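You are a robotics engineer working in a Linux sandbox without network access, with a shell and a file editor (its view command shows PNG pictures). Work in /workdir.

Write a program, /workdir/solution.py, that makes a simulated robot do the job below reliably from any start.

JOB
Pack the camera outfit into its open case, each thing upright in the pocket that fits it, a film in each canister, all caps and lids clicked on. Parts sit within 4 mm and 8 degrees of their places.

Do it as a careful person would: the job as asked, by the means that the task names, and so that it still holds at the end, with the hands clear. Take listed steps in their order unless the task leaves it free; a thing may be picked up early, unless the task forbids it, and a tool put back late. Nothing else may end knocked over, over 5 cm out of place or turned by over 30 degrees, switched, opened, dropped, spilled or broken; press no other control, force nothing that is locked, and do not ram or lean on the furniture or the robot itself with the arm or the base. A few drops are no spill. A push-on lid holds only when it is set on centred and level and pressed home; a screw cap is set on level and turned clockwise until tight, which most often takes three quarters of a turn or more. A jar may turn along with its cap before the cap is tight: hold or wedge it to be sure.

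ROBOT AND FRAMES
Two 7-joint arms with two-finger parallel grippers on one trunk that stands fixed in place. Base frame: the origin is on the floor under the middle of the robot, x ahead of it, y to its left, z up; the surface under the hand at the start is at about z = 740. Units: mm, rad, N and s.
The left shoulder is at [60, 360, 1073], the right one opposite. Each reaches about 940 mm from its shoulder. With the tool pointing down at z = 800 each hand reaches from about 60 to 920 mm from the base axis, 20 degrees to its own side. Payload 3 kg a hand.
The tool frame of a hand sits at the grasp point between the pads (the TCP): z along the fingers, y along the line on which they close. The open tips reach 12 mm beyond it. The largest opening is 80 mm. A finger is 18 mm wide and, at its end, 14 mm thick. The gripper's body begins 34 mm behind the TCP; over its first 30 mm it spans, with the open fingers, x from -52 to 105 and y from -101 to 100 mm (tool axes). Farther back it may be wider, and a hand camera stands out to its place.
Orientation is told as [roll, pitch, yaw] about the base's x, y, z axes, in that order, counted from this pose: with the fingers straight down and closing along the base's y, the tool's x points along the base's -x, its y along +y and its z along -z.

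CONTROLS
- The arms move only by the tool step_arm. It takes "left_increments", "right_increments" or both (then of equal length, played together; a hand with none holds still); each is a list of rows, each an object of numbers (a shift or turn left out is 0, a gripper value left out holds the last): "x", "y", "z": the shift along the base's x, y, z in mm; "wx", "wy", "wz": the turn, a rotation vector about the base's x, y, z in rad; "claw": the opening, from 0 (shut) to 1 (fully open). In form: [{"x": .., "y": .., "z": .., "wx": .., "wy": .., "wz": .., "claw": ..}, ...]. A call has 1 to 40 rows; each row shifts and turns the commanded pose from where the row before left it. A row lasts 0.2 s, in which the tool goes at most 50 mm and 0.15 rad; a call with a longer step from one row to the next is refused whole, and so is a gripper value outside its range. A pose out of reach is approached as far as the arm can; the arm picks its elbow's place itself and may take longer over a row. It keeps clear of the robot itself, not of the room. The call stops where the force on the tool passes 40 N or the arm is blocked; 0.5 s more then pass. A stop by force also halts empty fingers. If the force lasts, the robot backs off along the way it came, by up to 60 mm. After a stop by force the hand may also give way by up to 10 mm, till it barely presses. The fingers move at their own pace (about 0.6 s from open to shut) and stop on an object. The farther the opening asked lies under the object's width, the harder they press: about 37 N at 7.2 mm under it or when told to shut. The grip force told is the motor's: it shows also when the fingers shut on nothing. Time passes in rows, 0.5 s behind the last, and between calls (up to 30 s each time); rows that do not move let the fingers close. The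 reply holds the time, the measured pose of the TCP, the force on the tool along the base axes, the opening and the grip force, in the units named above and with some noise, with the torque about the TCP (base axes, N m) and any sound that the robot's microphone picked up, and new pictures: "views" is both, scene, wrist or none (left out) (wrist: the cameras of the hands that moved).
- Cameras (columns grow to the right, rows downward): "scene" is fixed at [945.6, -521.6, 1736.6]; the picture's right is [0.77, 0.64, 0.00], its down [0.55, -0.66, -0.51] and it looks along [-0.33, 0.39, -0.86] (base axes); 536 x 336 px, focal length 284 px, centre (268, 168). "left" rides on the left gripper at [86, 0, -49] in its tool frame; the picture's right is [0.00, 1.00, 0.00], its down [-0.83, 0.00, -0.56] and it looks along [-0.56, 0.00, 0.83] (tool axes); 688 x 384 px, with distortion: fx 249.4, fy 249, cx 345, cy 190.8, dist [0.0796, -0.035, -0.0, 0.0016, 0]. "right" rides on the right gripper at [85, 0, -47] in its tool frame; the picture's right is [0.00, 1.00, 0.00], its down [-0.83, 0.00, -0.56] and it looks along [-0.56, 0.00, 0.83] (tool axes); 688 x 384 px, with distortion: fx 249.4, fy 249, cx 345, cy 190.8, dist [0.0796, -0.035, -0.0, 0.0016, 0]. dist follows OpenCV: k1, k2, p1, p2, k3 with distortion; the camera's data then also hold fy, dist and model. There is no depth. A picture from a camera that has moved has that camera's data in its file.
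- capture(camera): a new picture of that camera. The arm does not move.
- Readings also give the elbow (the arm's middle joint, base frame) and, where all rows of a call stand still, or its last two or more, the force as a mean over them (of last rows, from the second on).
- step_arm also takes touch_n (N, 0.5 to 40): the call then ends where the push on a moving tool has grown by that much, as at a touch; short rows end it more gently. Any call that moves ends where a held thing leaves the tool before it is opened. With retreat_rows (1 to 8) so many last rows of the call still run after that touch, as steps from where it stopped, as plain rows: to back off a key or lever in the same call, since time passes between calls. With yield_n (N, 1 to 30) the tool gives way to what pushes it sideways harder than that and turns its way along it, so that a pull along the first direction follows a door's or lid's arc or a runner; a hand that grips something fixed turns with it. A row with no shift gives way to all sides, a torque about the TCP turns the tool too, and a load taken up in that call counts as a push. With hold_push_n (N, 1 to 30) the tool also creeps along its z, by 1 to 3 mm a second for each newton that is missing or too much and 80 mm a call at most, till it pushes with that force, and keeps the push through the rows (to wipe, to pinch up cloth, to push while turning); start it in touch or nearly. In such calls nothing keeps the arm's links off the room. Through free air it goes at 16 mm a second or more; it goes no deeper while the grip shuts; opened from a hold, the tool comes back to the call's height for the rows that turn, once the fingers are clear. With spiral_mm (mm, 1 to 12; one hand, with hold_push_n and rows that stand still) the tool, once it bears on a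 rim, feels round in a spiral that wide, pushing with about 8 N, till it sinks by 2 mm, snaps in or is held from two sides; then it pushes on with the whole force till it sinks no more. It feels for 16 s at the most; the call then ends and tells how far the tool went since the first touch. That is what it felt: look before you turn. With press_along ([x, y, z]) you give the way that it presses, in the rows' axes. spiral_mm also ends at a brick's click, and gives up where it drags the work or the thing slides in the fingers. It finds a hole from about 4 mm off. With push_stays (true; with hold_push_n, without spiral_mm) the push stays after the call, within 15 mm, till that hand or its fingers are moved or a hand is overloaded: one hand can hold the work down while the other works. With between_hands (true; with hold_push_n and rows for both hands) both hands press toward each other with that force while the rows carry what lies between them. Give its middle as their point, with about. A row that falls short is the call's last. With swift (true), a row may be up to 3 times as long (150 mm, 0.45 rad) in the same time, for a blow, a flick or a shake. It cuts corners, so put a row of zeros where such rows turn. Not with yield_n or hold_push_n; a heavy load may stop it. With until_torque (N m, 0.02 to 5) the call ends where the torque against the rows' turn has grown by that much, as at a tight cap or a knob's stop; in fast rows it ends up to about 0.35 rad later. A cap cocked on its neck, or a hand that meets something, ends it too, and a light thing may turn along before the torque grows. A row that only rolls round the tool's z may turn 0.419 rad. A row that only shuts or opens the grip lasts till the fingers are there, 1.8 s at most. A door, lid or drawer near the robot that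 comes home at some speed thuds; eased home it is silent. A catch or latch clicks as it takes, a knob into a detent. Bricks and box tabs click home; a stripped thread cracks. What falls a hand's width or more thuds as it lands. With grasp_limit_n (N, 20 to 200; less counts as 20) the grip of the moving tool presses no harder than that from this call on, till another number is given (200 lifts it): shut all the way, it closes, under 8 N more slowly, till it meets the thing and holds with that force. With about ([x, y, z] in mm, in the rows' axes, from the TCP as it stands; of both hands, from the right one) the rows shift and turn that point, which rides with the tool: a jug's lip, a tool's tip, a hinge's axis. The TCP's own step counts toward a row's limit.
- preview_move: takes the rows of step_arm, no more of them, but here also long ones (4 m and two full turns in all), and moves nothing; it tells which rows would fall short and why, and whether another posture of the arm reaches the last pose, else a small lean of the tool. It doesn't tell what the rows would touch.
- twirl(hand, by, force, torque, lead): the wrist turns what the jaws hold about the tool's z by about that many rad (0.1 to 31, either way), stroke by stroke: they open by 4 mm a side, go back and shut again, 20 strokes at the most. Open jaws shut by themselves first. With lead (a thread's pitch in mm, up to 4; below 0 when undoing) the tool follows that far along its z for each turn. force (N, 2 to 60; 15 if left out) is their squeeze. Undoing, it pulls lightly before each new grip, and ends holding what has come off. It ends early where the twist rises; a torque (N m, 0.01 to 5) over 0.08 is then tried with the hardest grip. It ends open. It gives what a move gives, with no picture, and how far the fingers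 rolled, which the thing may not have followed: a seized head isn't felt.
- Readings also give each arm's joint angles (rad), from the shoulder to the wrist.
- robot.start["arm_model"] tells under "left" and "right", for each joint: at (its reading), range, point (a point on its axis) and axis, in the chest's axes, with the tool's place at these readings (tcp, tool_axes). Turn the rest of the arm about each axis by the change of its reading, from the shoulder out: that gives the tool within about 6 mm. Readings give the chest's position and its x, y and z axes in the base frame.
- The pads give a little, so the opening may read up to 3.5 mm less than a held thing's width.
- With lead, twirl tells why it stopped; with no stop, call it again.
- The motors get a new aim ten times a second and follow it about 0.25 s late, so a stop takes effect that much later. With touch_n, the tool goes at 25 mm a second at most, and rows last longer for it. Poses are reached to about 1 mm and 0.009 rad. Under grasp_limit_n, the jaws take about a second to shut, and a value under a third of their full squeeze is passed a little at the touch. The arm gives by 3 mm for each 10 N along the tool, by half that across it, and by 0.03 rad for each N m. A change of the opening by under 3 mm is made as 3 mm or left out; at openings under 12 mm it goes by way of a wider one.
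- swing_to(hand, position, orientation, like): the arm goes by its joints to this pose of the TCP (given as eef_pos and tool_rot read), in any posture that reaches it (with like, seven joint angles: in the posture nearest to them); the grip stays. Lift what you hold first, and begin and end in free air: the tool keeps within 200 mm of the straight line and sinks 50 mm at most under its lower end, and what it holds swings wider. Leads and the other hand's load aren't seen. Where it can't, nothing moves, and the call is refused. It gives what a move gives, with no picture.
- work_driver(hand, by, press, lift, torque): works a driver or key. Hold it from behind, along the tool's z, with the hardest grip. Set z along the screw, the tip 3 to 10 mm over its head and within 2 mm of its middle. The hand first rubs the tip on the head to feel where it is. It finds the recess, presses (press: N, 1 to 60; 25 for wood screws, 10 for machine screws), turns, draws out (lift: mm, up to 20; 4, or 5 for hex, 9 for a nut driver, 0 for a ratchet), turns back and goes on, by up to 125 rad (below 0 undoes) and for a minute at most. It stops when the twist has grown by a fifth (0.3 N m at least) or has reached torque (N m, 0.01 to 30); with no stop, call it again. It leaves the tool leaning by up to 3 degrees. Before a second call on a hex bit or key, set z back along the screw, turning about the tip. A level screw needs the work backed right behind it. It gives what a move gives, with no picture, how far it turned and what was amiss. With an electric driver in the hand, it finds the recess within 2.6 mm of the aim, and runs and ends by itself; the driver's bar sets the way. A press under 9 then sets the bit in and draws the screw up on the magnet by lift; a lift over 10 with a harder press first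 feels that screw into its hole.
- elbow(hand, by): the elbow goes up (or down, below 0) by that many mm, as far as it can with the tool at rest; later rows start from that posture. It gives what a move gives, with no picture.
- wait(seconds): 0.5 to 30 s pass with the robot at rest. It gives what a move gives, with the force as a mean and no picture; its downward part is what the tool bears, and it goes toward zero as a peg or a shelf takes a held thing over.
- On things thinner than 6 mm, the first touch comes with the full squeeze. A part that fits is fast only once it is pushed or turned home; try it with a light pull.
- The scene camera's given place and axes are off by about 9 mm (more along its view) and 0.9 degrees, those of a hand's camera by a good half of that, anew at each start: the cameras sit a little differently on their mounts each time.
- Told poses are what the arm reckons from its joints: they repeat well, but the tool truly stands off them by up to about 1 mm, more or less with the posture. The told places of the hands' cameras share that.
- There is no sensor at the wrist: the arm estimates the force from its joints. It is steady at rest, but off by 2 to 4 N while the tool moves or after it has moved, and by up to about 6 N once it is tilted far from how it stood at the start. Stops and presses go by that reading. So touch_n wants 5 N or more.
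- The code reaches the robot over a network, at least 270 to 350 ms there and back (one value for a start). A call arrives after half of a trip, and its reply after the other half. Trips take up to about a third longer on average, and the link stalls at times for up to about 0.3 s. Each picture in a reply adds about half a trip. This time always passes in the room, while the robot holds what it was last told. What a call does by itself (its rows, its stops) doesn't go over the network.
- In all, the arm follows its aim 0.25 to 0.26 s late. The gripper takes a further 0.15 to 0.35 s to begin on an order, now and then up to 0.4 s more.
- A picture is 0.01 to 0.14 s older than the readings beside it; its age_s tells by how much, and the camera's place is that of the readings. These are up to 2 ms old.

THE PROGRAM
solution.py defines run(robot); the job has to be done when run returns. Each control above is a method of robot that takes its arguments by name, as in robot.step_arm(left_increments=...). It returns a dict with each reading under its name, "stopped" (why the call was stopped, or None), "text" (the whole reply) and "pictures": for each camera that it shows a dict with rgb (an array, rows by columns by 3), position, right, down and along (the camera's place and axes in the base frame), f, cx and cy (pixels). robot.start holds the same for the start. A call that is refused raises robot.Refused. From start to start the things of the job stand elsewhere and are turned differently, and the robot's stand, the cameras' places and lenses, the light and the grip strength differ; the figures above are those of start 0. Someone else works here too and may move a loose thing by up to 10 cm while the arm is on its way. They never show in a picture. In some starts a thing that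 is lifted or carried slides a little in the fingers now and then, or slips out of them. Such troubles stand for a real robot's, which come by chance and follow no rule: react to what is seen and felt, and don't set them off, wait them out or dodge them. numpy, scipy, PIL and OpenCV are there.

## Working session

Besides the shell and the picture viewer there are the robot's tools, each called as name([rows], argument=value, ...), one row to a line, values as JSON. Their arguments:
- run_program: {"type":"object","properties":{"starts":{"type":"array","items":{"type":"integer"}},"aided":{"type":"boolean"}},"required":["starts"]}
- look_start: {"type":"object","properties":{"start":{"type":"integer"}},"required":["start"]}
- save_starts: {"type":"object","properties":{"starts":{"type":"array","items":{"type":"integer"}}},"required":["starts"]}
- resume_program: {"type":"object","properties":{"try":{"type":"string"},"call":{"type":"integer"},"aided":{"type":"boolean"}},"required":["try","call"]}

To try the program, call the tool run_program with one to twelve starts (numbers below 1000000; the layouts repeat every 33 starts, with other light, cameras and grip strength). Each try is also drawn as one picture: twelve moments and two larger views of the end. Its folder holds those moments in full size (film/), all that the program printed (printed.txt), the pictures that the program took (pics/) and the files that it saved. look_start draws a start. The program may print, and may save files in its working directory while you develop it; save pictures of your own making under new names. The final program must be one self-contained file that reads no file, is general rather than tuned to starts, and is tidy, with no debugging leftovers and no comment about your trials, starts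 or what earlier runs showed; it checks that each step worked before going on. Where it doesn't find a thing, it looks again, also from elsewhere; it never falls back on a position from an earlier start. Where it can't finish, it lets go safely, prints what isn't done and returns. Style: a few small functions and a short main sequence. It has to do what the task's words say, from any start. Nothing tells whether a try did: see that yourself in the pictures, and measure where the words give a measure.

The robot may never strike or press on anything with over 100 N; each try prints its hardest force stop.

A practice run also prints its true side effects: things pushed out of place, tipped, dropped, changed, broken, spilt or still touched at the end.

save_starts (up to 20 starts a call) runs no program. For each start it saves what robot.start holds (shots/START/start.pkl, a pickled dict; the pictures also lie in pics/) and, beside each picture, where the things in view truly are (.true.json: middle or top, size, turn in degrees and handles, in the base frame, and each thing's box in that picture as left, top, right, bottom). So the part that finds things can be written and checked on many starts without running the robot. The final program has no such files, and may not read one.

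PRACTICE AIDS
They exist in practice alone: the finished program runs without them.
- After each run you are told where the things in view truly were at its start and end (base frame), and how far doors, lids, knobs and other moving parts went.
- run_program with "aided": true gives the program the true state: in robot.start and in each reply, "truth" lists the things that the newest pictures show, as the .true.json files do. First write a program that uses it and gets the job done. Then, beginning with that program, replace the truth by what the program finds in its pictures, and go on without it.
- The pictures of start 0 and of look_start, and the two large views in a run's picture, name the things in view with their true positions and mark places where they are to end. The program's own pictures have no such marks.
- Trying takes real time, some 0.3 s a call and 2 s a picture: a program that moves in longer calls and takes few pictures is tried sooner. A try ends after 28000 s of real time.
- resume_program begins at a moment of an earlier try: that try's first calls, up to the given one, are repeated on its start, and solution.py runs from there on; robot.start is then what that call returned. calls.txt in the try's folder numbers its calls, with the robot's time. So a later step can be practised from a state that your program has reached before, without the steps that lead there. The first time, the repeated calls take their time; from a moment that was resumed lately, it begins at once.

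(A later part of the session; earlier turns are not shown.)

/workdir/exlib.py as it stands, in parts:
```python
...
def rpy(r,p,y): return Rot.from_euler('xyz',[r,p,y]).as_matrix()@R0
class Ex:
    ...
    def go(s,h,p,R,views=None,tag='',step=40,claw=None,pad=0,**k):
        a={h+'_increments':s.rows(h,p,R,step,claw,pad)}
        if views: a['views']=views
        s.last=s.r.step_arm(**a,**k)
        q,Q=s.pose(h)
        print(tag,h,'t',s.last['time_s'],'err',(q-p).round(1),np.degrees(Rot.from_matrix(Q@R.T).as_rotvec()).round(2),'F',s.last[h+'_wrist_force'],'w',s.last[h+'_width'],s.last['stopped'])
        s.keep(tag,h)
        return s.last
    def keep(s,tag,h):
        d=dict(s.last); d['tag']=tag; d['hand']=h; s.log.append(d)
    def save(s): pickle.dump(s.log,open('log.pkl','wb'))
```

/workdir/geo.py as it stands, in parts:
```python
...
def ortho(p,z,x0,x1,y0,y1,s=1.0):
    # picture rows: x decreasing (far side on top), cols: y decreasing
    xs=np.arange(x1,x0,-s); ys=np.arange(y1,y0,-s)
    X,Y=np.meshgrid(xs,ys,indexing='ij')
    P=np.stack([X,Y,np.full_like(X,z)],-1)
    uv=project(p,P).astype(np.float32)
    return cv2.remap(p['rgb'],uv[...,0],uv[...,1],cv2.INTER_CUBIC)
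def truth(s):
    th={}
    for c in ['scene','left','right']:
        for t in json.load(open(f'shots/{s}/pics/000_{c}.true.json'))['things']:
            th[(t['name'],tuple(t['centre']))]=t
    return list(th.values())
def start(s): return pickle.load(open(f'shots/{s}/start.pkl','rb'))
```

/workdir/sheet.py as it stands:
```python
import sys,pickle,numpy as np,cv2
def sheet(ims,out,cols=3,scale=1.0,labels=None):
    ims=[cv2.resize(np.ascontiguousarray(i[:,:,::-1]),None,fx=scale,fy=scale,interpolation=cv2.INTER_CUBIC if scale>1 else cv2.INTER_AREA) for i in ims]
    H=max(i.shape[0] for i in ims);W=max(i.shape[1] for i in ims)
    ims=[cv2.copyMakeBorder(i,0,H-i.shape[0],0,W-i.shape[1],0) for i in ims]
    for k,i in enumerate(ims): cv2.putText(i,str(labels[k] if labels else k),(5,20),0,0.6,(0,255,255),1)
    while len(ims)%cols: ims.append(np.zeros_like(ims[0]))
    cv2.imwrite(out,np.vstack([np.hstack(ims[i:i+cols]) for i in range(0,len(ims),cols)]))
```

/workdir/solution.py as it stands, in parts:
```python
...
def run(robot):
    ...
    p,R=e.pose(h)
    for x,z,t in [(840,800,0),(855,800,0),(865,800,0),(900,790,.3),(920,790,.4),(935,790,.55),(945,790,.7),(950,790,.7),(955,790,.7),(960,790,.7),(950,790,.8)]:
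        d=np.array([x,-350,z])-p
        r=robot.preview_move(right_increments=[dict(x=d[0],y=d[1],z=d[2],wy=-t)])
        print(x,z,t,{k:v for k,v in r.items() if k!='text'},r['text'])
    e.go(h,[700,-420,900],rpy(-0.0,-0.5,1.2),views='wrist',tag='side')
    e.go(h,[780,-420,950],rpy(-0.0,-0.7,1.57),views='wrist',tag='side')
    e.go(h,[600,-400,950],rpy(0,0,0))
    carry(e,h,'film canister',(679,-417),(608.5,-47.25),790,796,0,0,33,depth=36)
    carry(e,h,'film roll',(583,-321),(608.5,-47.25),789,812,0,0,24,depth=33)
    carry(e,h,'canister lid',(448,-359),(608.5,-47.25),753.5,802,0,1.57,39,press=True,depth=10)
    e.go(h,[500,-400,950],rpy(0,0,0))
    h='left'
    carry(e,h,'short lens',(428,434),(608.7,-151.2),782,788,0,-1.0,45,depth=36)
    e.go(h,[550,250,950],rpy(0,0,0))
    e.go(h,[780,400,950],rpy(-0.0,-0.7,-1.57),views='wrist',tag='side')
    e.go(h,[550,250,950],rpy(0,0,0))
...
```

View /workdir/view/a.png

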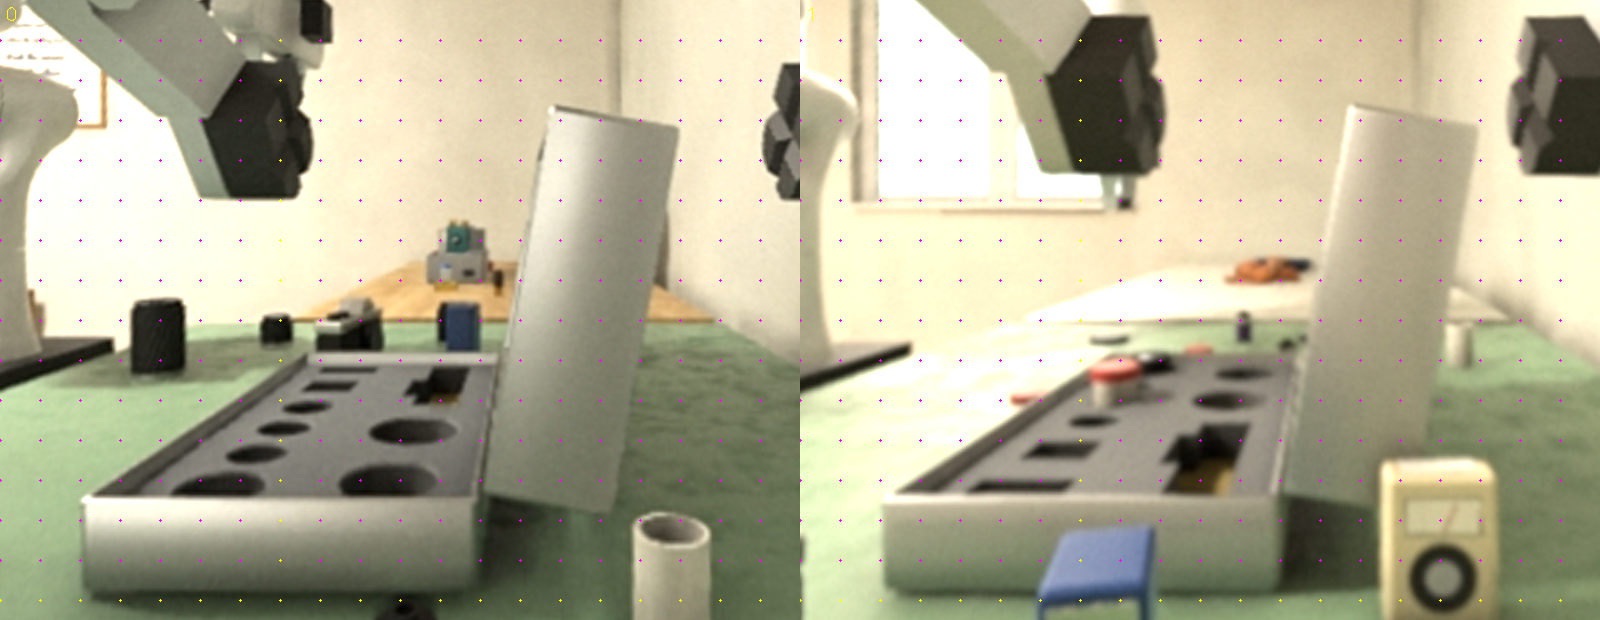

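```bash
cd /workdir; cat > cases.py <<'E'
from geo import *
ROUND=[(44,-36,30),(44,-125,27),(-48,18,17.5),(-48,-32,17.5),(-48,-82,17.5),(-48,-136,23.5)]
RECT=[(50,88,18,65),(26,76,6,28),(-48,140,27,12),(-48,80,21,17)]
def templ(yaw,sc,s=2.):
    xs=np.arange(88,-88.1,-s);ys=np.arange(164,-164.1,-s);X,Y=np.meshgrid(xs,ys,indexing='ij')
    c,n=np.cos(yaw),np.sin(yaw);x=(c*X+n*Y)/sc;y=(-n*X+c*Y)/sc
    m=np.ones_like(X)
    for a,b,r in ROUND: m[np.hypot(x-a,y-b)<r]=0
    for a,b,u,v in RECT: m[(abs(x-a)<u)&(abs(y-b)<v)]=0
    return cv2.GaussianBlur(m.astype(np.float32),(0,0),1)
out={}
for s in range(33):
    d=start(s);r=[]
    for c in ('left','right','scene'):
        im=ortho(d['pictures'][c],780,400,950,-500,500,2.)[:,:,2].astype(np.float32)
        best=max(((lambda m:(m[1],m[3],yaw,sc))(cv2.minMaxLoc(cv2.matchTemplate(im,templ(yaw,sc),cv2.TM_CCOEFF_NORMED))) for yaw in np.radians(np.arange(-8,9,2)) for sc in (.96,.98,1,1.02,1.04)))
        x,y=950-2*best[1][1]-88,500-2*best[1][0]-164
        p=d['pictures'][c]['position'];x=p[0]+(x-p[0])/best[3];y=p[1]+(y-p[1])/best[3]
        r.append((round(best[0],2),round(x),round(y),round(np.degrees(best[2])),best[3]))
    print(s,r); b=max(r[:2]); out[s]=b[1:4]
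pickle.dump(out,open('cases.pkl','wb'))
E
python3 cases.py; python3 - <<'E'
from geo import *
C=pickle.load(open('cases.pkl','rb'))
ims=[]
for s in range(33):
    im=np.full((400,620,3),255,np.uint8)
    P=lambda x,y:(int(310-y*0.45),int(400-(x-250)*0.5))
    cx,cy,_=C[s]
    cv2.rectangle(im,P(cx-99,cy-174),P(cx+100,cy+174),(120,120,120),1);cv2.rectangle(im,P(cx+103,cy-174),P(cx+199,cy+174),(0,0,0),-1)
    for t in truth(s):
        n=t['name'];c=t['centre'];col=(0,0,255) if 'lid' in n else (150,150,150) if 'cap' in n else (200,0,200) if 'roll' in n else (0,180,180) if 'canister' in n else (0,0,0) if 'lens' in n else (255,0,0)
        if t['size'][0]==t['size'][1]: cv2.circle(im,P(c[0],c[1]),int(t['size'][0]/2*.47),col,-1)
        else:
            a=np.radians(t['yaw']);u=np.array([np.cos(a),np.sin(a)])*t['size'][0]/2;v=np.array([-np.sin(a),np.cos(a)])*t['size'][1]/2
            cv2.fillPoly(im,[np.array([P(*(np.array(c[:2])+i*u+j*v)) for i,j in((1,1),(1,-1),(-1,-1),(-1,1))])],col)
    for sy in (360,-360): cv2.polylines(im,[np.array([P(60+800*np.cos(a),sy+800*np.sin(a)) for a in np.linspace(-1.2,1.2,50)])],False,(0,200,0))
    cv2.putText(im,str(s),(5,25),0,.8,(0,0,0),2);cv2.rectangle(im,(0,0),(619,399),0,1)
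    ims.append(cv2.resize(im,None,fx=.6,fy=.6,interpolation=cv2.INTER_AREA))
ims+=[ims[0]*0]*2
cv2.imwrite('view/a.png',np.vstack([np.hstack(ims[i:i+5]) for i in range(0,35,5)]))
E
```

```text
0 [(0.87, 648, -15, 0, 1.02), (0.81, 668, -24, 0, 0.98), (0.89, 666, -8, 0, 0.98)]
1 [(0.72, 699, 138, 0, 1.02), (0.41, 709, 138, 0, 0.96), (0.79, 693, 158, 0, 0.98)]
2 [(0.76, 657, 81, 0, 0.96), (0.24, 664, -241, 4, 1.04), (0.87, 663, 72, 0, 0.98)]
3 [(0.85, 657, -18, 0, 0.98), (0.79, 650, -20, 0, 1), (0.9, 676, -26, 0, 0.98)]
4 [(0.86, 651, 80, 0, 1.02), (0.78, 652, 74, 0, 0.98), (0.82, 671, 78, 0, 0.98)]
5 [(0.83, 662, 80, 0, 1), (0.85, 656, 82, 0, 1.02), (0.92, 665, 76, 0, 1.02)]
6 [(0.8, 650, 32, 0, 1), (0.82, 656, 27, -2, 1.02), (0.92, 658, 33, 0, 1.02)]
7 [(0.86, 657, 81, 0, 1.02), (0.39, 656, -62, 6, 0.98), (0.92, 664, 77, 0, 1.02)]
8 [(0.86, 655, 79, 0, 1.02), (0.75, 660, 74, 0, 1), (0.9, 654, 64, 0, 1.04)]
9 [(0.81, 656, 84, 0, 1), (0.74, 660, 84, 0, 0.98), (0.92, 656, 74, 0, 1.02)]
10 [(0.71, 656, 84, 0, 1), (0.76, 663, 85, -2, 0.98), (0.82, 677, 73, 0, 0.98)]
11 [(0.7, 650, 137, 0, 1.04), (0.7, 661, 133, 0, 0.98), (0.69, 645, 141, 2, 0.98)]
12 [(0.83, 649, 37, 0, 1.02), (0.74, 656, 32, 0, 1), (0.9, 662, 26, -2, 1)]
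13 [(0.83, 656, 86, 0, 1), (0.84, 653, 79, 0, 1.02), (0.88, 638, 75, 0, 1.02)]
14 [(0.86, 646, -18, 0, 1), (0.81, 654, -18, 0, 1), (0.89, 629, -14, -2, 0.98)]
15 [(0.87, 646, -14, 0, 1.04), (0.87, 660, -20, 0, 1), (0.89, 640, -20, 0, 1)]
16 [(0.79, 648, 84, 0, 1), (0.8, 654, 82, -2, 1), (0.85, 677, 88, -2, 0.96)]
17 [(0.89, 654, -14, 0, 1), (0.52, 648, -18, 0, 1), (0.9, 659, -29, 0, 1.02)]
18 [(0.77, 656, 76, 0, 1), (0.78, 655, 90, 0, 0.98), (0.88, 661, 82, 0, 0.96)]
19 [(0.7, 655, 135, 0, 0.96), (0.65, 648, 134, 0, 1.02), (0.81, 642, 120, -2, 1)]
20 [(0.88, 651, 30, 0, 1.04), (0.88, 654, 34, 0, 1), (0.92, 638, 32, 0, 1)]
21 [(0.76, 658, -111, 0, 0.98), (0.77, 648, -114, 0, 1), (0.82, 655, -121, 0, 0.96)]
22 [(0.81, 656, -17, 0, 0.98), (0.84, 658, -16, 0, 1), (0.93, 652, -18, -2, 1.02)]
23 [(0.77, 657, 128, 0, 0.98), (0.73, 653, 133, 0, 0.98), (0.84, 662, 126, 0, 1)]
24 [(0.87, 656, -20, 0, 0.98), (0.84, 662, -20, 0, 1), (0.91, 637, -2, 0, 0.98)]
25 [(0.85, 652, -24, 0, 1), (0.87, 656, -11, 0, 1.02), (0.85, 636, -44, 0, 1)]
26 [(0.77, 664, 84, 0, 0.98), (0.8, 661, 86, 0, 0.98), (0.9, 652, 70, 0, 1.02)]
27 [(0.9, 650, -119, 0, 1.02), (0.85, 648, -122, 0, 1.02), (0.9, 679, -132, 0, 1.02)]
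28 [(0.69, 660, -124, 0, 1), (0.82, 649, -115, 0, 1.02), (0.88, 669, -125, 0, 1.02)]
29 [(0.89, 656, -18, 0, 1.02), (0.86, 652, -26, 0, 1), (0.87, 627, -30, 0, 1.02)]
30 [(0.75, 654, 82, 0, 1), (0.81, 655, 90, 0, 1.02), (0.89, 649, 86, 0, 1.02)]
31 [(0.78, 660, 84, 0, 1), (0.43, 656, 81, 0, 1.02), (0.88, 641, 75, -2, 1.02)]
32 [(0.75, 758, -12, 0, 1), (0.81, 744, -18, 0, 1), (0.88, 741, 6, 0, 1.02)]
```

View /workdir/view/a.png

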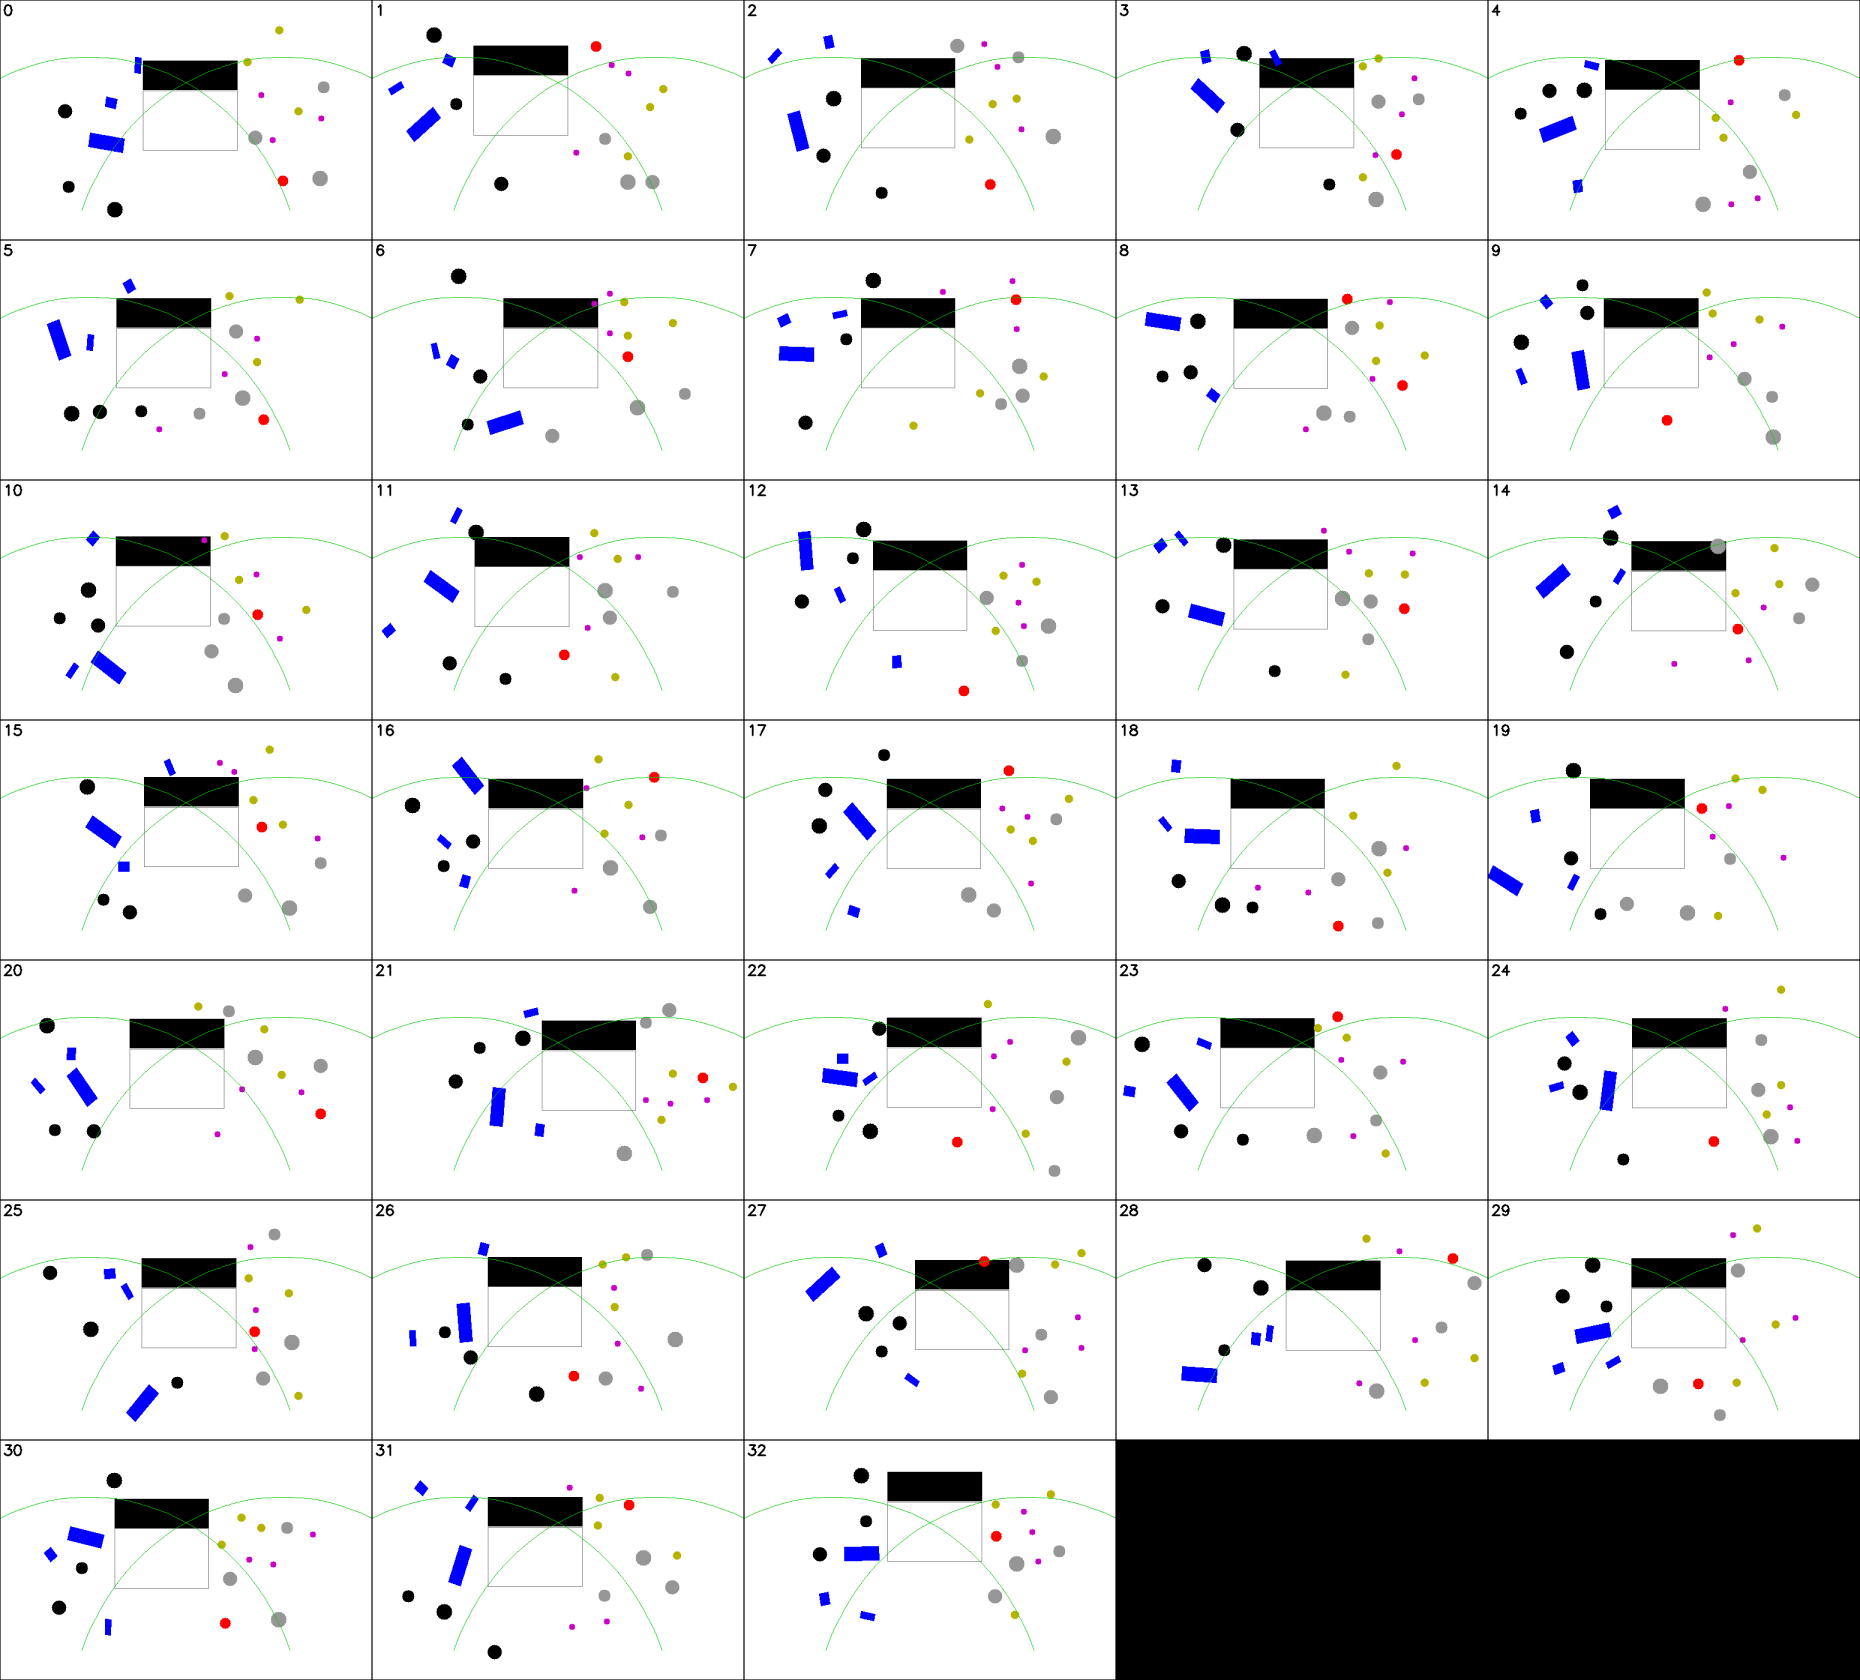

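```bash
cd /workdir; cat >> exlib.py <<'E'
def extra(e):
    t=[l for l in e.last['text'].split('\n') if not any(l.startswith(k) for k in('time_s','left','right','chest','stopped'))]
    if t: print('   TEXT',t)
def call(e,h,rows,tag='',**k):
    e.last=e.r.step_arm(**{h+'_increments':rows},**k); s=e.last
    print(tag,'t',s['time_s'],s[h+'_eef_pos'],s[h+'_tool_rot'],'F',s[h+'_wrist_force'],'M',s[h+'_moment'],'w',s[h+'_width'],s[h+'_finger_force'],(s['stopped'] or '')[:90]); extra(e); e.keep(tag,h)
def tr(e,name):
    print('   TRUE',[(t['centre'],t['tilt'],t['yaw'],t['foot_top_z']) for t in e.last.get('truth',[]) if t['name']==name])
E
cat exlib.py > solution.py; cat >> solution.py <<'E'
def run(robot):
    e=Ex(robot)
    h='left'
    e.go('right',[450,-420,1050],rpy(0,0,0))
    e.go(h,[700,100,1030],rpy(0,-0.3,0),claw=0)
    e.go(h,[820,100,1010],rpy(0,-0.3,0),pad=2,views='both')
    call(e,h,[{'z':-2}]*22,'lid top',touch_n=6,views='both')
    call(e,h,[{'z':10}]*3,'up')
    e.go(h,[700,100,1030],rpy(0,0,0))
    e.go(h,[520,100,900],rpy(0,0,0))
    e.go(h,[600,185,900],rpy(0,0,0))
    e.go(h,[654,100,900],rpy(0,0,0))
    e.go(h,[654,100,797],rpy(0,0,0),pad=2,step=20,views='both')
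    call(e,h,[{'y':3}]*20,'side wall',touch_n=6,views='both')
    call(e,h,[{'y':1}]*12,'side wall push',touch_n=12,views='both')
    call(e,h,[{'y':-5}]*4,'back')
    call(e,h,[{'z':20}]*8,'up',views='both')
    e.save()
E
```

```text
(no output)
```

run_program(starts=[0])

```text
start 0: the program ran to its end; ended at 31 s after 14 calls; force stops 0; side effects: none; picture: runs/006_start0/film.png
truly, at the start (base frame, mm): film camera middle [574.0, 295.0, 783.0], turned 81.0 degrees; light meter middle [832.0, 178.0, 776.0], turned 89.0 degrees; flash unit middle [707.0, 277.0, 781.0], turned 169.0 degrees; short lens middle [428.0, 434.0, 762.0], turned 89.0 degrees; medium lens middle [679.0, 447.0, 770.0], turned -86.0 degrees; long lens middle [352.0, 264.0, 784.0], turned -75.0 degrees; film canister middle [949.0, -346.0, 766.0], turned 102.0 degrees; film roll middle [734.0, -278.0, 763.0], turned -74.0 degrees; film canister middle [843.0, -228.0, 766.0], turned 138.0 degrees; film roll middle [656.0, -502.0, 763.0], turned -86.0 degrees; film canister middle [679.0, -417.0, 766.0], turned -1.0 degrees; film roll middle [583.0, -321.0, 763.0], turned 85.0 degrees; small lens cap middle [760.0, -509.0, 746.0], turned 171.0 degrees; medium lens cap middle [592.0, -256.0, 746.0], turned -144.0 degrees; large lens cap middle [456.0, -496.0, 746.0], turned -157.0 degrees; canister lid middle [448.0, -359.0, 745.0], turned 87.0 degrees
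truly, at the end (base frame, mm): film camera middle [574.0, 295.0, 783.0], turned 81.0 degrees; light meter middle [832.0, 178.0, 776.0], turned 89.0 degrees; flash unit middle [707.0, 277.0, 781.0], turned 169.0 degrees; short lens middle [428.0, 434.0, 762.0], turned 89.0 degrees; medium lens middle [679.0, 447.0, 770.0], turned -86.0 degrees; long lens middle [352.0, 264.0, 784.0], turned -75.0 degrees; film canister middle [949.0, -346.0, 766.0], turned 102.0 degrees; film roll middle [734.0, -278.0, 763.0], turned -74.0 degrees; film canister middle [843.0, -228.0, 766.0], turned 138.0 degrees; film roll middle [656.0, -502.0, 763.0], turned -86.0 degrees; film canister middle [679.0, -417.0, 766.0], turned -1.0 degrees; film roll middle [583.0, -321.0, 763.0], turned 85.0 degrees; small lens cap middle [760.0, -509.0, 746.0], turned 171.0 degrees; medium lens cap middle [592.0, -256.0, 746.0], turned -144.0 degrees; large lens cap middle [456.0, -496.0, 746.0], turned -157.0 degrees; canister lid middle [448.0, -359.0, 745.0], turned 87.0 degrees
 right t 1.5 err [-0.3 -0.7 -0.2] [ 0.11 -0.17  0.  ] F [-0.8, -1.4, -0.7] w 80.0 None
 left t 3.3 err [-0.2  0.   1. ] [0.22 0.29 0.07] F [-0.9, -2.2, 3.2] w 0.0 None
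 left t 5.3 err [ 0.   0.5 -0.5] [-0.16 -0.29 -0.05] F [0.3, -0.2, 0.7] w 0.0 None
lid top t 8.2 [820.3, 99.9, 998.8] [-0.003, -0.305, 0.0] F [0.3, -0.7, 2.2] M [0.07, 0.08, -0.13] w 0.0 29.0 stopped in row 9 (left hand): the force on the tool changed by as much as was asked; the c
up t 9.9 [820.2, 100.2, 1028.6] [-0.003, -0.305, 0.0] F [-0.4, -0.3, 1.9] M [0.06, -0.02, -0.07] w 0.0 28.7 
 left t 11.5 err [ 0.1 -0.2  0.2] [ 0.11 -0.29  0.  ] F [1.9, -0.1, 1.5] w 0.0 None
 left t 13.5 err [-0.2  0.1  0.2] [-0.29  0.    0.  ] F [-1.3, -1.0, 2.1] w 0.0 None
 left t 15.0 err [ 0.7  0.1 -0.3] [ 0.29  0.4  -0.  ] F [0.1, -0.8, 0.8] w 0.0 None
 left t 16.4 err [-0.6 -1.1 -0.4] [ 0.11  0.06 -0.  ] F [0.2, -2.0, 1.3] w 0.0 None
 left t 18.8 err [-0.2  1.2  0.2] [-0.4  -0.23 -0.  ] F [0.1, -1.6, 2.4] w 0.0 None
side wall t 23.2 [653.7, 143.0, 797.3] [-0.007, -0.004, 0.0] F [-0.7, -2.2, 1.5] M [0.19, -0.11, -0.14] w 0.0 28.7 stopped in row 17 (left hand): the force on the tool changed by as much as was asked; the 
side wall push t 25.9 [653.8, 143.1, 797.3] [-0.014, -0.005, -0.002] F [-0.5, -1.5, 1.2] M [0.14, -0.09, -0.16] w 0.0 28.6 stopped in row 8 (left hand): the force on the tool changed by as much as was asked; the c
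back t 27.8 [654.2, 123.3, 797.5] [-0.005, 0.0, -0.003] F [0.6, 0.0, -1.0] M [0.11, -0.05, -0.06] w 0.0 28.7 
up t 30.2 [654.8, 123.3, 957.8] [-0.007, 0.0, -0.002] F [-1.6, 0.4, 1.1] M [0.04, -0.23, 0.0] w 0.0 28.7
```

```bash
cd /workdir; cat exlib.py > solution.py; cat >> solution.py <<'E'
def run(robot):
    e=Ex(robot)
    h='left'
    e.go('right',[450,-420,1050],rpy(0,0,0))
    e.go(h,[700,100,1030],rpy(0,-0.3,0),claw=0)
    e.go(h,[875,130,1020],rpy(0,-0.3,0),pad=2)
    e.go(h,[875,130,972],rpy(0,-0.3,0),pad=2,step=10,views='both')
    call(e,h,[{'x':-2}]*15,'lid back',touch_n=6,views='both')
    call(e,h,[{'x':-1}]*15,'lid back',touch_n=15,views='both')
    call(e,h,[{'x':5}]*2,'off')
    call(e,h,[{'z':10}]*6,'up')
    e.go(h,[700,100,1030],rpy(0,0,0))
    e.go(h,[654,100,900],rpy(0,0,0))
    e.go(h,[654,100,797],rpy(0,0,0),pad=2,step=20,views='both')
    call(e,h,[{'y':3}]*20,'side wall',touch_n=6,views='both')
    call(e,h,[{'y':1}]*20,'side wall push',touch_n=28,views='both')
    call(e,h,[{'y':-5}]*4,'back')
    call(e,h,[{'z':20}]*8,'up',views='both')
    e.save()
E
```

```text
(no output)
```

run_program(starts=[0])

```text
start 0: the program ran to its end; ended at 38 s after 15 calls; force stops 0; side effects: none; picture: runs/007_start0/film.png
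truly, at the start (base frame, mm): film camera middle [574.0, 295.0, 783.0], turned 81.0 degrees; light meter middle [832.0, 178.0, 776.0], turned 89.0 degrees; flash unit middle [707.0, 277.0, 781.0], turned 169.0 degrees; short lens middle [428.0, 434.0, 762.0], turned 89.0 degrees; medium lens middle [679.0, 447.0, 770.0], turned -86.0 degrees; long lens middle [352.0, 264.0, 784.0], turned -75.0 degrees; film canister middle [949.0, -346.0, 766.0], turned 102.0 degrees; film roll middle [734.0, -278.0, 763.0], turned -74.0 degrees; film canister middle [843.0, -228.0, 766.0], turned 138.0 degrees; film roll middle [656.0, -502.0, 763.0], turned -86.0 degrees; film canister middle [679.0, -417.0, 766.0], turned -1.0 degrees; film roll middle [583.0, -321.0, 763.0], turned 85.0 degrees; small lens cap middle [760.0, -509.0, 746.0], turned 171.0 degrees; medium lens cap middle [592.0, -256.0, 746.0], turned -144.0 degrees; large lens cap middle [456.0, -496.0, 746.0], turned -157.0 degrees; canister lid middle [448.0, -359.0, 745.0], turned 87.0 degrees
truly, at the end (base frame, mm): film camera middle [574.0, 295.0, 783.0], turned 81.0 degrees; light meter middle [832.0, 182.0, 776.0], turned 84.0 degrees; flash unit middle [707.0, 277.0, 781.0], turned 169.0 degrees; short lens middle [428.0, 434.0, 762.0], turned 89.0 degrees; medium lens middle [679.0, 447.0, 770.0], turned -86.0 degrees; long lens middle [352.0, 264.0, 784.0], turned -75.0 degrees; film canister middle [949.0, -346.0, 766.0], turned 102.0 degrees; film roll middle [734.0, -278.0, 763.0], turned -74.0 degrees; film canister middle [843.0, -228.0, 766.0], turned 138.0 degrees; film roll middle [656.0, -502.0, 763.0], turned -86.0 degrees; film canister middle [679.0, -417.0, 766.0], turned -1.0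 degrees; film roll middle [583.0, -321.0, 763.0], turned 85.0 degrees; small lens cap middle [760.0, -509.0, 746.0], turned 171.0 degrees; medium lens cap middle [592.0, -256.0, 746.0], turned -144.0 degrees; large lens cap middle [456.0, -496.0, 746.0], turned -157.0 degrees; canister lid middle [448.0, -359.0, 745.0], turned 87.0 degrees
 right t 1.5 err [-0.4 -0.5 -0.7] [ 0.11 -0.23  0.  ] F [-0.6, -1.0, -0.9] w 80.0 None
 left t 3.3 err [-0.1  0.3  1.2] [-0.11  0.06  0.08] F [-0.8, -2.1, 3.4] w 0.0 None
 left t 5.6 err [-0.2  0.  -1.1] [-0.11 -0.    0.08] F [-0.4, 0.2, 2.1] w 0.0 None
 left t 7.8 err [ 0.  -0.3  0.3] [-0.11 -0.11  0.08] F [0.5, -0.5, 2.0] w 0.0 None
lid back t 10.7 [860.9, 130.0, 975.7] [0.004, -0.305, -0.002] F [-1.8, -1.7, 3.5] M [0.32, -0.05, -0.06] w 0.0 28.7 stopped in row 9 (left hand): the force on the tool changed by as much as was asked; the c
lid back t 14.8 [847.8, 130.2, 980.3] [0.004, -0.309, -0.004] F [3.7, -0.6, 7.1] M [0.2, 0.07, -0.11] w 0.0 28.5 
off t 16.3 [856.6, 129.8, 975.3] [0.004, -0.304, -0.002] F [-0.7, -1.9, 1.4] M [0.15, 0.01, -0.02] w 0.0 28.9 
up t 18.3 [856.9, 129.4, 1034.8] [0.004, -0.304, -0.002] F [0.0, -1.7, 2.0] M [0.15, 0.09, 0.01] w 0.0 28.7 
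 left t 20.1 err [-0.1  0.   1.1] [-0.23 -0.29 -0.  ] F [0.1, -3.1, 1.2] w 0.0 None
 left t 21.7 err [-0.7 -0.1 -0.5] [-0.23  0.    0.  ] F [-0.7, -1.0, 2.3] w 0.0 None
 left t 24.1 err [ 0.   0.5 -0.6] [-0.11  0.23  0.  ] F [-0.6, -0.8, -0.1] w 0.0 None
side wall t 28.5 [654.6, 142.9, 796.2] [-0.002, 0.004, 0.0] F [-0.2, -1.3, -0.6] M [0.12, 0.01, -0.04] w 0.0 28.7 stopped in row 17 (left hand): the force on the tool changed by as much as was asked; the 
side wall push t 33.6 [653.9, 155.2, 798.8] [-0.009, 0.0, -0.007] F [-1.2, -15.2, 2.6] M [0.11, 0.06, -0.08] w 0.0 28.4 
back t 35.5 [654.4, 142.7, 796.6] [0.006, 0.007, 0.0] F [0.0, -1.0, 1.1] M [0.17, -0.08, 0.07] w 0.0 28.8 
up t 37.9 [654.0, 143.1, 956.6] [0.004, 0.007, 0.002] F [-1.2, -2.3, 2.3] M [0.3, -0.22, 0.0] w 0.0 28.5
```

```bash
cd /workdir; python3 - <<'E'
from sheet import *
L=pickle.load(open('runs/007_start0/log.pkl','rb'))
I=[i for i,d in enumerate(L) if d.get('pictures')]
print([(i,L[i]['tag']) for i in I])
S=lambda i:L[i]['pictures']['scene']['rgb'][70:240,250:450].astype(int)
D=lambda a,b:np.clip(128+(S(a)-S(b))*3,0,255).astype(np.uint8)
sheet([S(3).astype(np.uint8),S(5).astype(np.uint8),D(5,3),D(10,3),D(12,10),D(14,10)],'view/a.png',scale=3,labels=['before','pushed','diff','later-before','side push','after-side'])
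E
```

```text
[(3, ''), (4, 'lid back'), (5, 'lid back'), (10, ''), (11, 'side wall'), (12, 'side wall push'), (14, 'up')]
```

View /workdir/view/a.png

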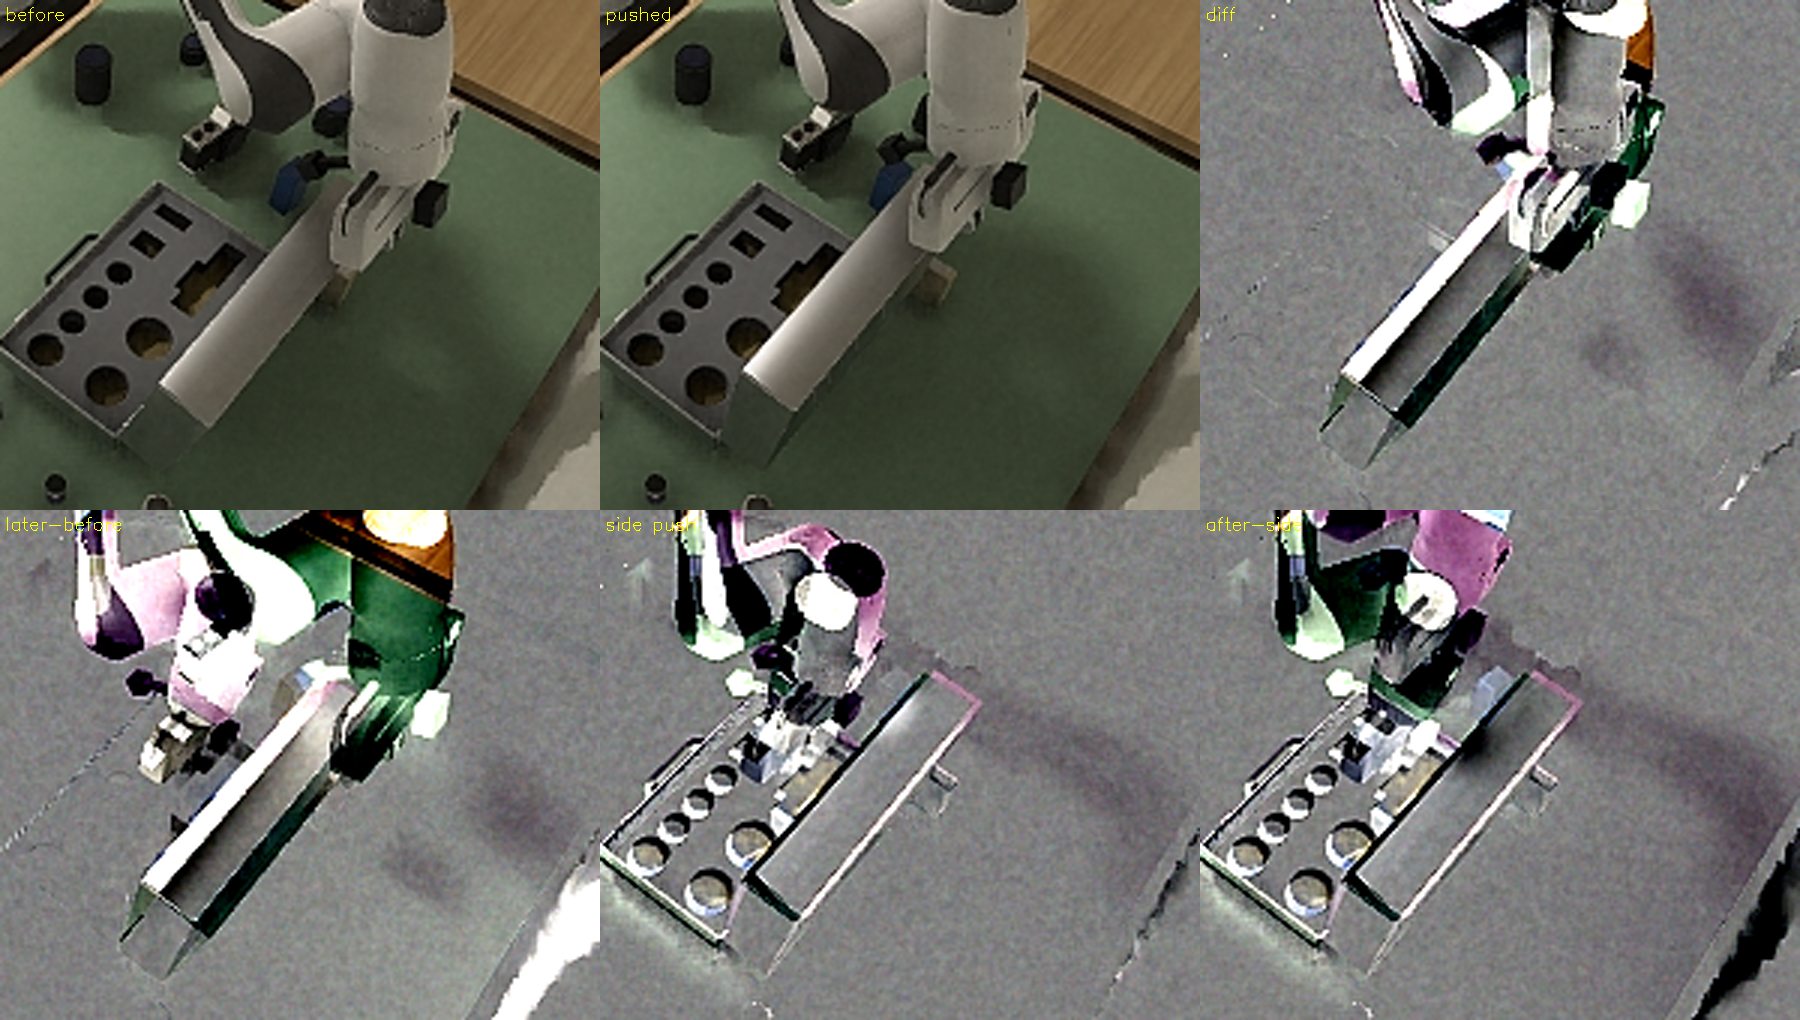

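```bash
cd /workdir; cat exlib.py > solution.py; cat >> solution.py <<'E'
def both(e,rows,tag,**k):
    e.last=e.r.step_arm(left_increments=rows,right_increments=rows,**k); s=e.last
    for h in ('left','right'): print(tag,h,'t',s['time_s'],s[h+'_eef_pos'],s[h+'_tool_rot'],'F',s[h+'_wrist_force'],'M',s[h+'_moment'],'w',s[h+'_width'],s[h+'_finger_force'],(s['stopped'] or '')[:190])
    extra(e); e.keep(tag,'left')
def run(robot):
    e=Ex(robot)
    e.go('left',[500,250,1000],rpy(0,0,0))
    e.go('left',[500,130,1000],rpy(0,-0.97,-1.57))
    for yaw,claw in ((0,1),(1.57,1),(1.57,0.3),(3.1,0.3),(1.57,0),(0,0)):
        e.go('right',[500,-120,930],rpy(0,0,yaw),claw=claw,pad=4)
        e.last=robot.capture(camera='left'); e.keep('hand','left'); print(e.last.keys())
    e.go('left',[500,330,1000],rpy(0,-0.97,-1.57))
    for yaw,claw in ((0,1),(1.57,1)):
        e.go('right',[560,-200,860],rpy(0,0,yaw),claw=claw,pad=4)
        e.last=robot.capture(camera='left'); e.keep('hand','left')
    e.go('left',[500,330,1000],rpy(0,0,0))
    h='right'
    e.go(h,[700,-400,950],rpy(0,0,3.1)); 
    T=lambda t,yaw:Rot.from_rotvec([0,-t,0]).as_matrix()@rpy(0,0,yaw)
    e.go(h,[850,-470,900],T(.7,3.14),views='both')
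    for x in (900,930,940,945,950,955,960):
        e.go(h,[x,-470,790],T(.7,3.14),step=15,pad=3,views='both' if x==945 else None); print(e.last['right_joint angles'],e.last['right_elbow']); extra(e)
    e.go(h,[850,-470,900],T(.7,3.14))
    e.go(h,[700,-400,950],rpy(0,0,1.57)); e.go(h,[600,-400,950],rpy(0,0,0))
    for x in (800,840,850,855,860,865):
        e.go(h,[x,-440,820],T(0,0),step=15,pad=3); print(e.last['right_joint angles'],e.last['right_elbow']); extra(e)
    e.go(h,[656,-187.5,900],rpy(0,0,0),claw=.25); e.go('left',[656,157,900],rpy(0,0,0),claw=.25)
    both(e,[{'z':-26}]*4+[{'z':0}]*2,'down',views='both')
    both(e,[{'claw':0}],'shut')
    both(e,[{'x':-4}]*8+[{'z':0}]*2,'pull',views='both')
    both(e,[{'y':-3}]*8+[{'z':0}]*2,'side',views='both')
    both(e,[{'y':3}]*8+[{'x':4}]*7+[{'z':0}]*2,'back',views='both')
    both(e,[{'claw':.25}],'open')
    both(e,[{'z':26}]*4+[{'z':0}]*2,'up',views='both')
    e.save()
E
```

```text
(no output)
```

run_program(starts=[0])

```text
start 0: the program crashed; ended at 8 s after 4 calls; force stops 0; side effects: none; picture: runs/008_start0/film.png
truly, at the start (base frame, mm): film camera middle [574.0, 295.0, 783.0], turned 81.0 degrees; light meter middle [832.0, 178.0, 776.0], turned 89.0 degrees; flash unit middle [707.0, 277.0, 781.0], turned 169.0 degrees; short lens middle [428.0, 434.0, 762.0], turned 89.0 degrees; medium lens middle [679.0, 447.0, 770.0], turned -86.0 degrees; long lens middle [352.0, 264.0, 784.0], turned -75.0 degrees; film canister middle [949.0, -346.0, 766.0], turned 102.0 degrees; film roll middle [734.0, -278.0, 763.0], turned -74.0 degrees; film canister middle [843.0, -228.0, 766.0], turned 138.0 degrees; film roll middle [656.0, -502.0, 763.0], turned -86.0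 degrees; film canister middle [679.0, -417.0, 766.0], turned -1.0 degrees; film roll middle [583.0, -321.0, 763.0], turned 85.0 degrees; small lens cap middle [760.0, -509.0, 746.0], turned 171.0 degrees; medium lens cap middle [592.0, -256.0, 746.0], turned -144.0 degrees; large lens cap middle [456.0, -496.0, 746.0], turned -157.0 degrees; canister lid middle [448.0, -359.0, 745.0], turned 87.0 degrees
truly, at the end (base frame, mm): film camera middle [574.0, 295.0, 783.0], turned 81.0 degrees; light meter middle [832.0, 178.0, 776.0], turned 89.0 degrees; flash unit middle [707.0, 277.0, 781.0], turned 169.0 degrees; medium lens middle [679.0, 447.0, 770.0], turned -86.0 degrees; long lens middle [352.0, 264.0, 784.0], turned -75.0 degrees; film canister middle [949.0, -346.0, 766.0], turned 102.0 degrees; film roll middle [734.0, -278.0, 763.0], turned -74.0 degrees; film canister middle [843.0, -228.0, 766.0], turned 138.0 degrees; film roll middle [656.0, -502.0, 763.0], turned -86.0 degrees; film canister middle [679.0, -417.0, 766.0], turned -1.0 degrees; film roll middle [583.0, -321.0, 763.0], turned 85.0 degrees; small lens cap middle [760.0, -509.0, 746.0], turned 171.0 degrees; medium lens cap middle [592.0, -256.0, 746.0], turned -144.0 degrees; large lens cap middle [456.0, -496.0, 746.0], turned -157.0 degrees; canister lid middle [448.0, -359.0, 745.0], turned 87.0 degrees; canister lid middle [606.0, -408.0, 745.0], turned -82.0 degrees
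 left t 1.5 err [-0.1  0.9 -0.3] [-0.17 -0.11 -0.17] F [-0.6, -2.1, 2.5] w 80.0 None
 left t 4.9 err [-0.2 -0.6  0.1] [ 0.06 -0.06  0.04] F [2.6, 0.5, 2.3] w 80.0 None
 right t 7.7 err [-0.3 -0.5 -0.4] [0. 0. 0.] F [-0.6, -0.2, 0.9] w 80.0 None
dict_keys(['stopped', 'text', 'taken', 'pictures'])
Traceback (most recent call last):
  File "solution.py", line 44, in run
    e.go('right',[500,-120,930],rpy(0,0,yaw),claw=claw,pad=4)
    ~~~~^^^^^^^^^^^^^^^^^^^^^^^^^^^^^^^^^^^^^^^^^^^^^^^^^^^^^
  File "solution.py", line 17, in go
    a={h+'_increments':s.rows(h,p,R,step,claw,pad)}
                       ~~~~~~^^^^^^^^^^^^^^^^^^^^^
  File "solution.py", line 10, in rows
    p0,R0_=s.pose(h)
           ~~~~~~^^^
  File "solution.py", line 8, in pose
    def pose(s,h): return np.array(s.last[h+'_eef_pos']), rpy(*s.last[h+'_tool_rot'])
                                   ~~~~~~^^^^^^^^^^^^^^
KeyError: 'right_eef_pos'
```

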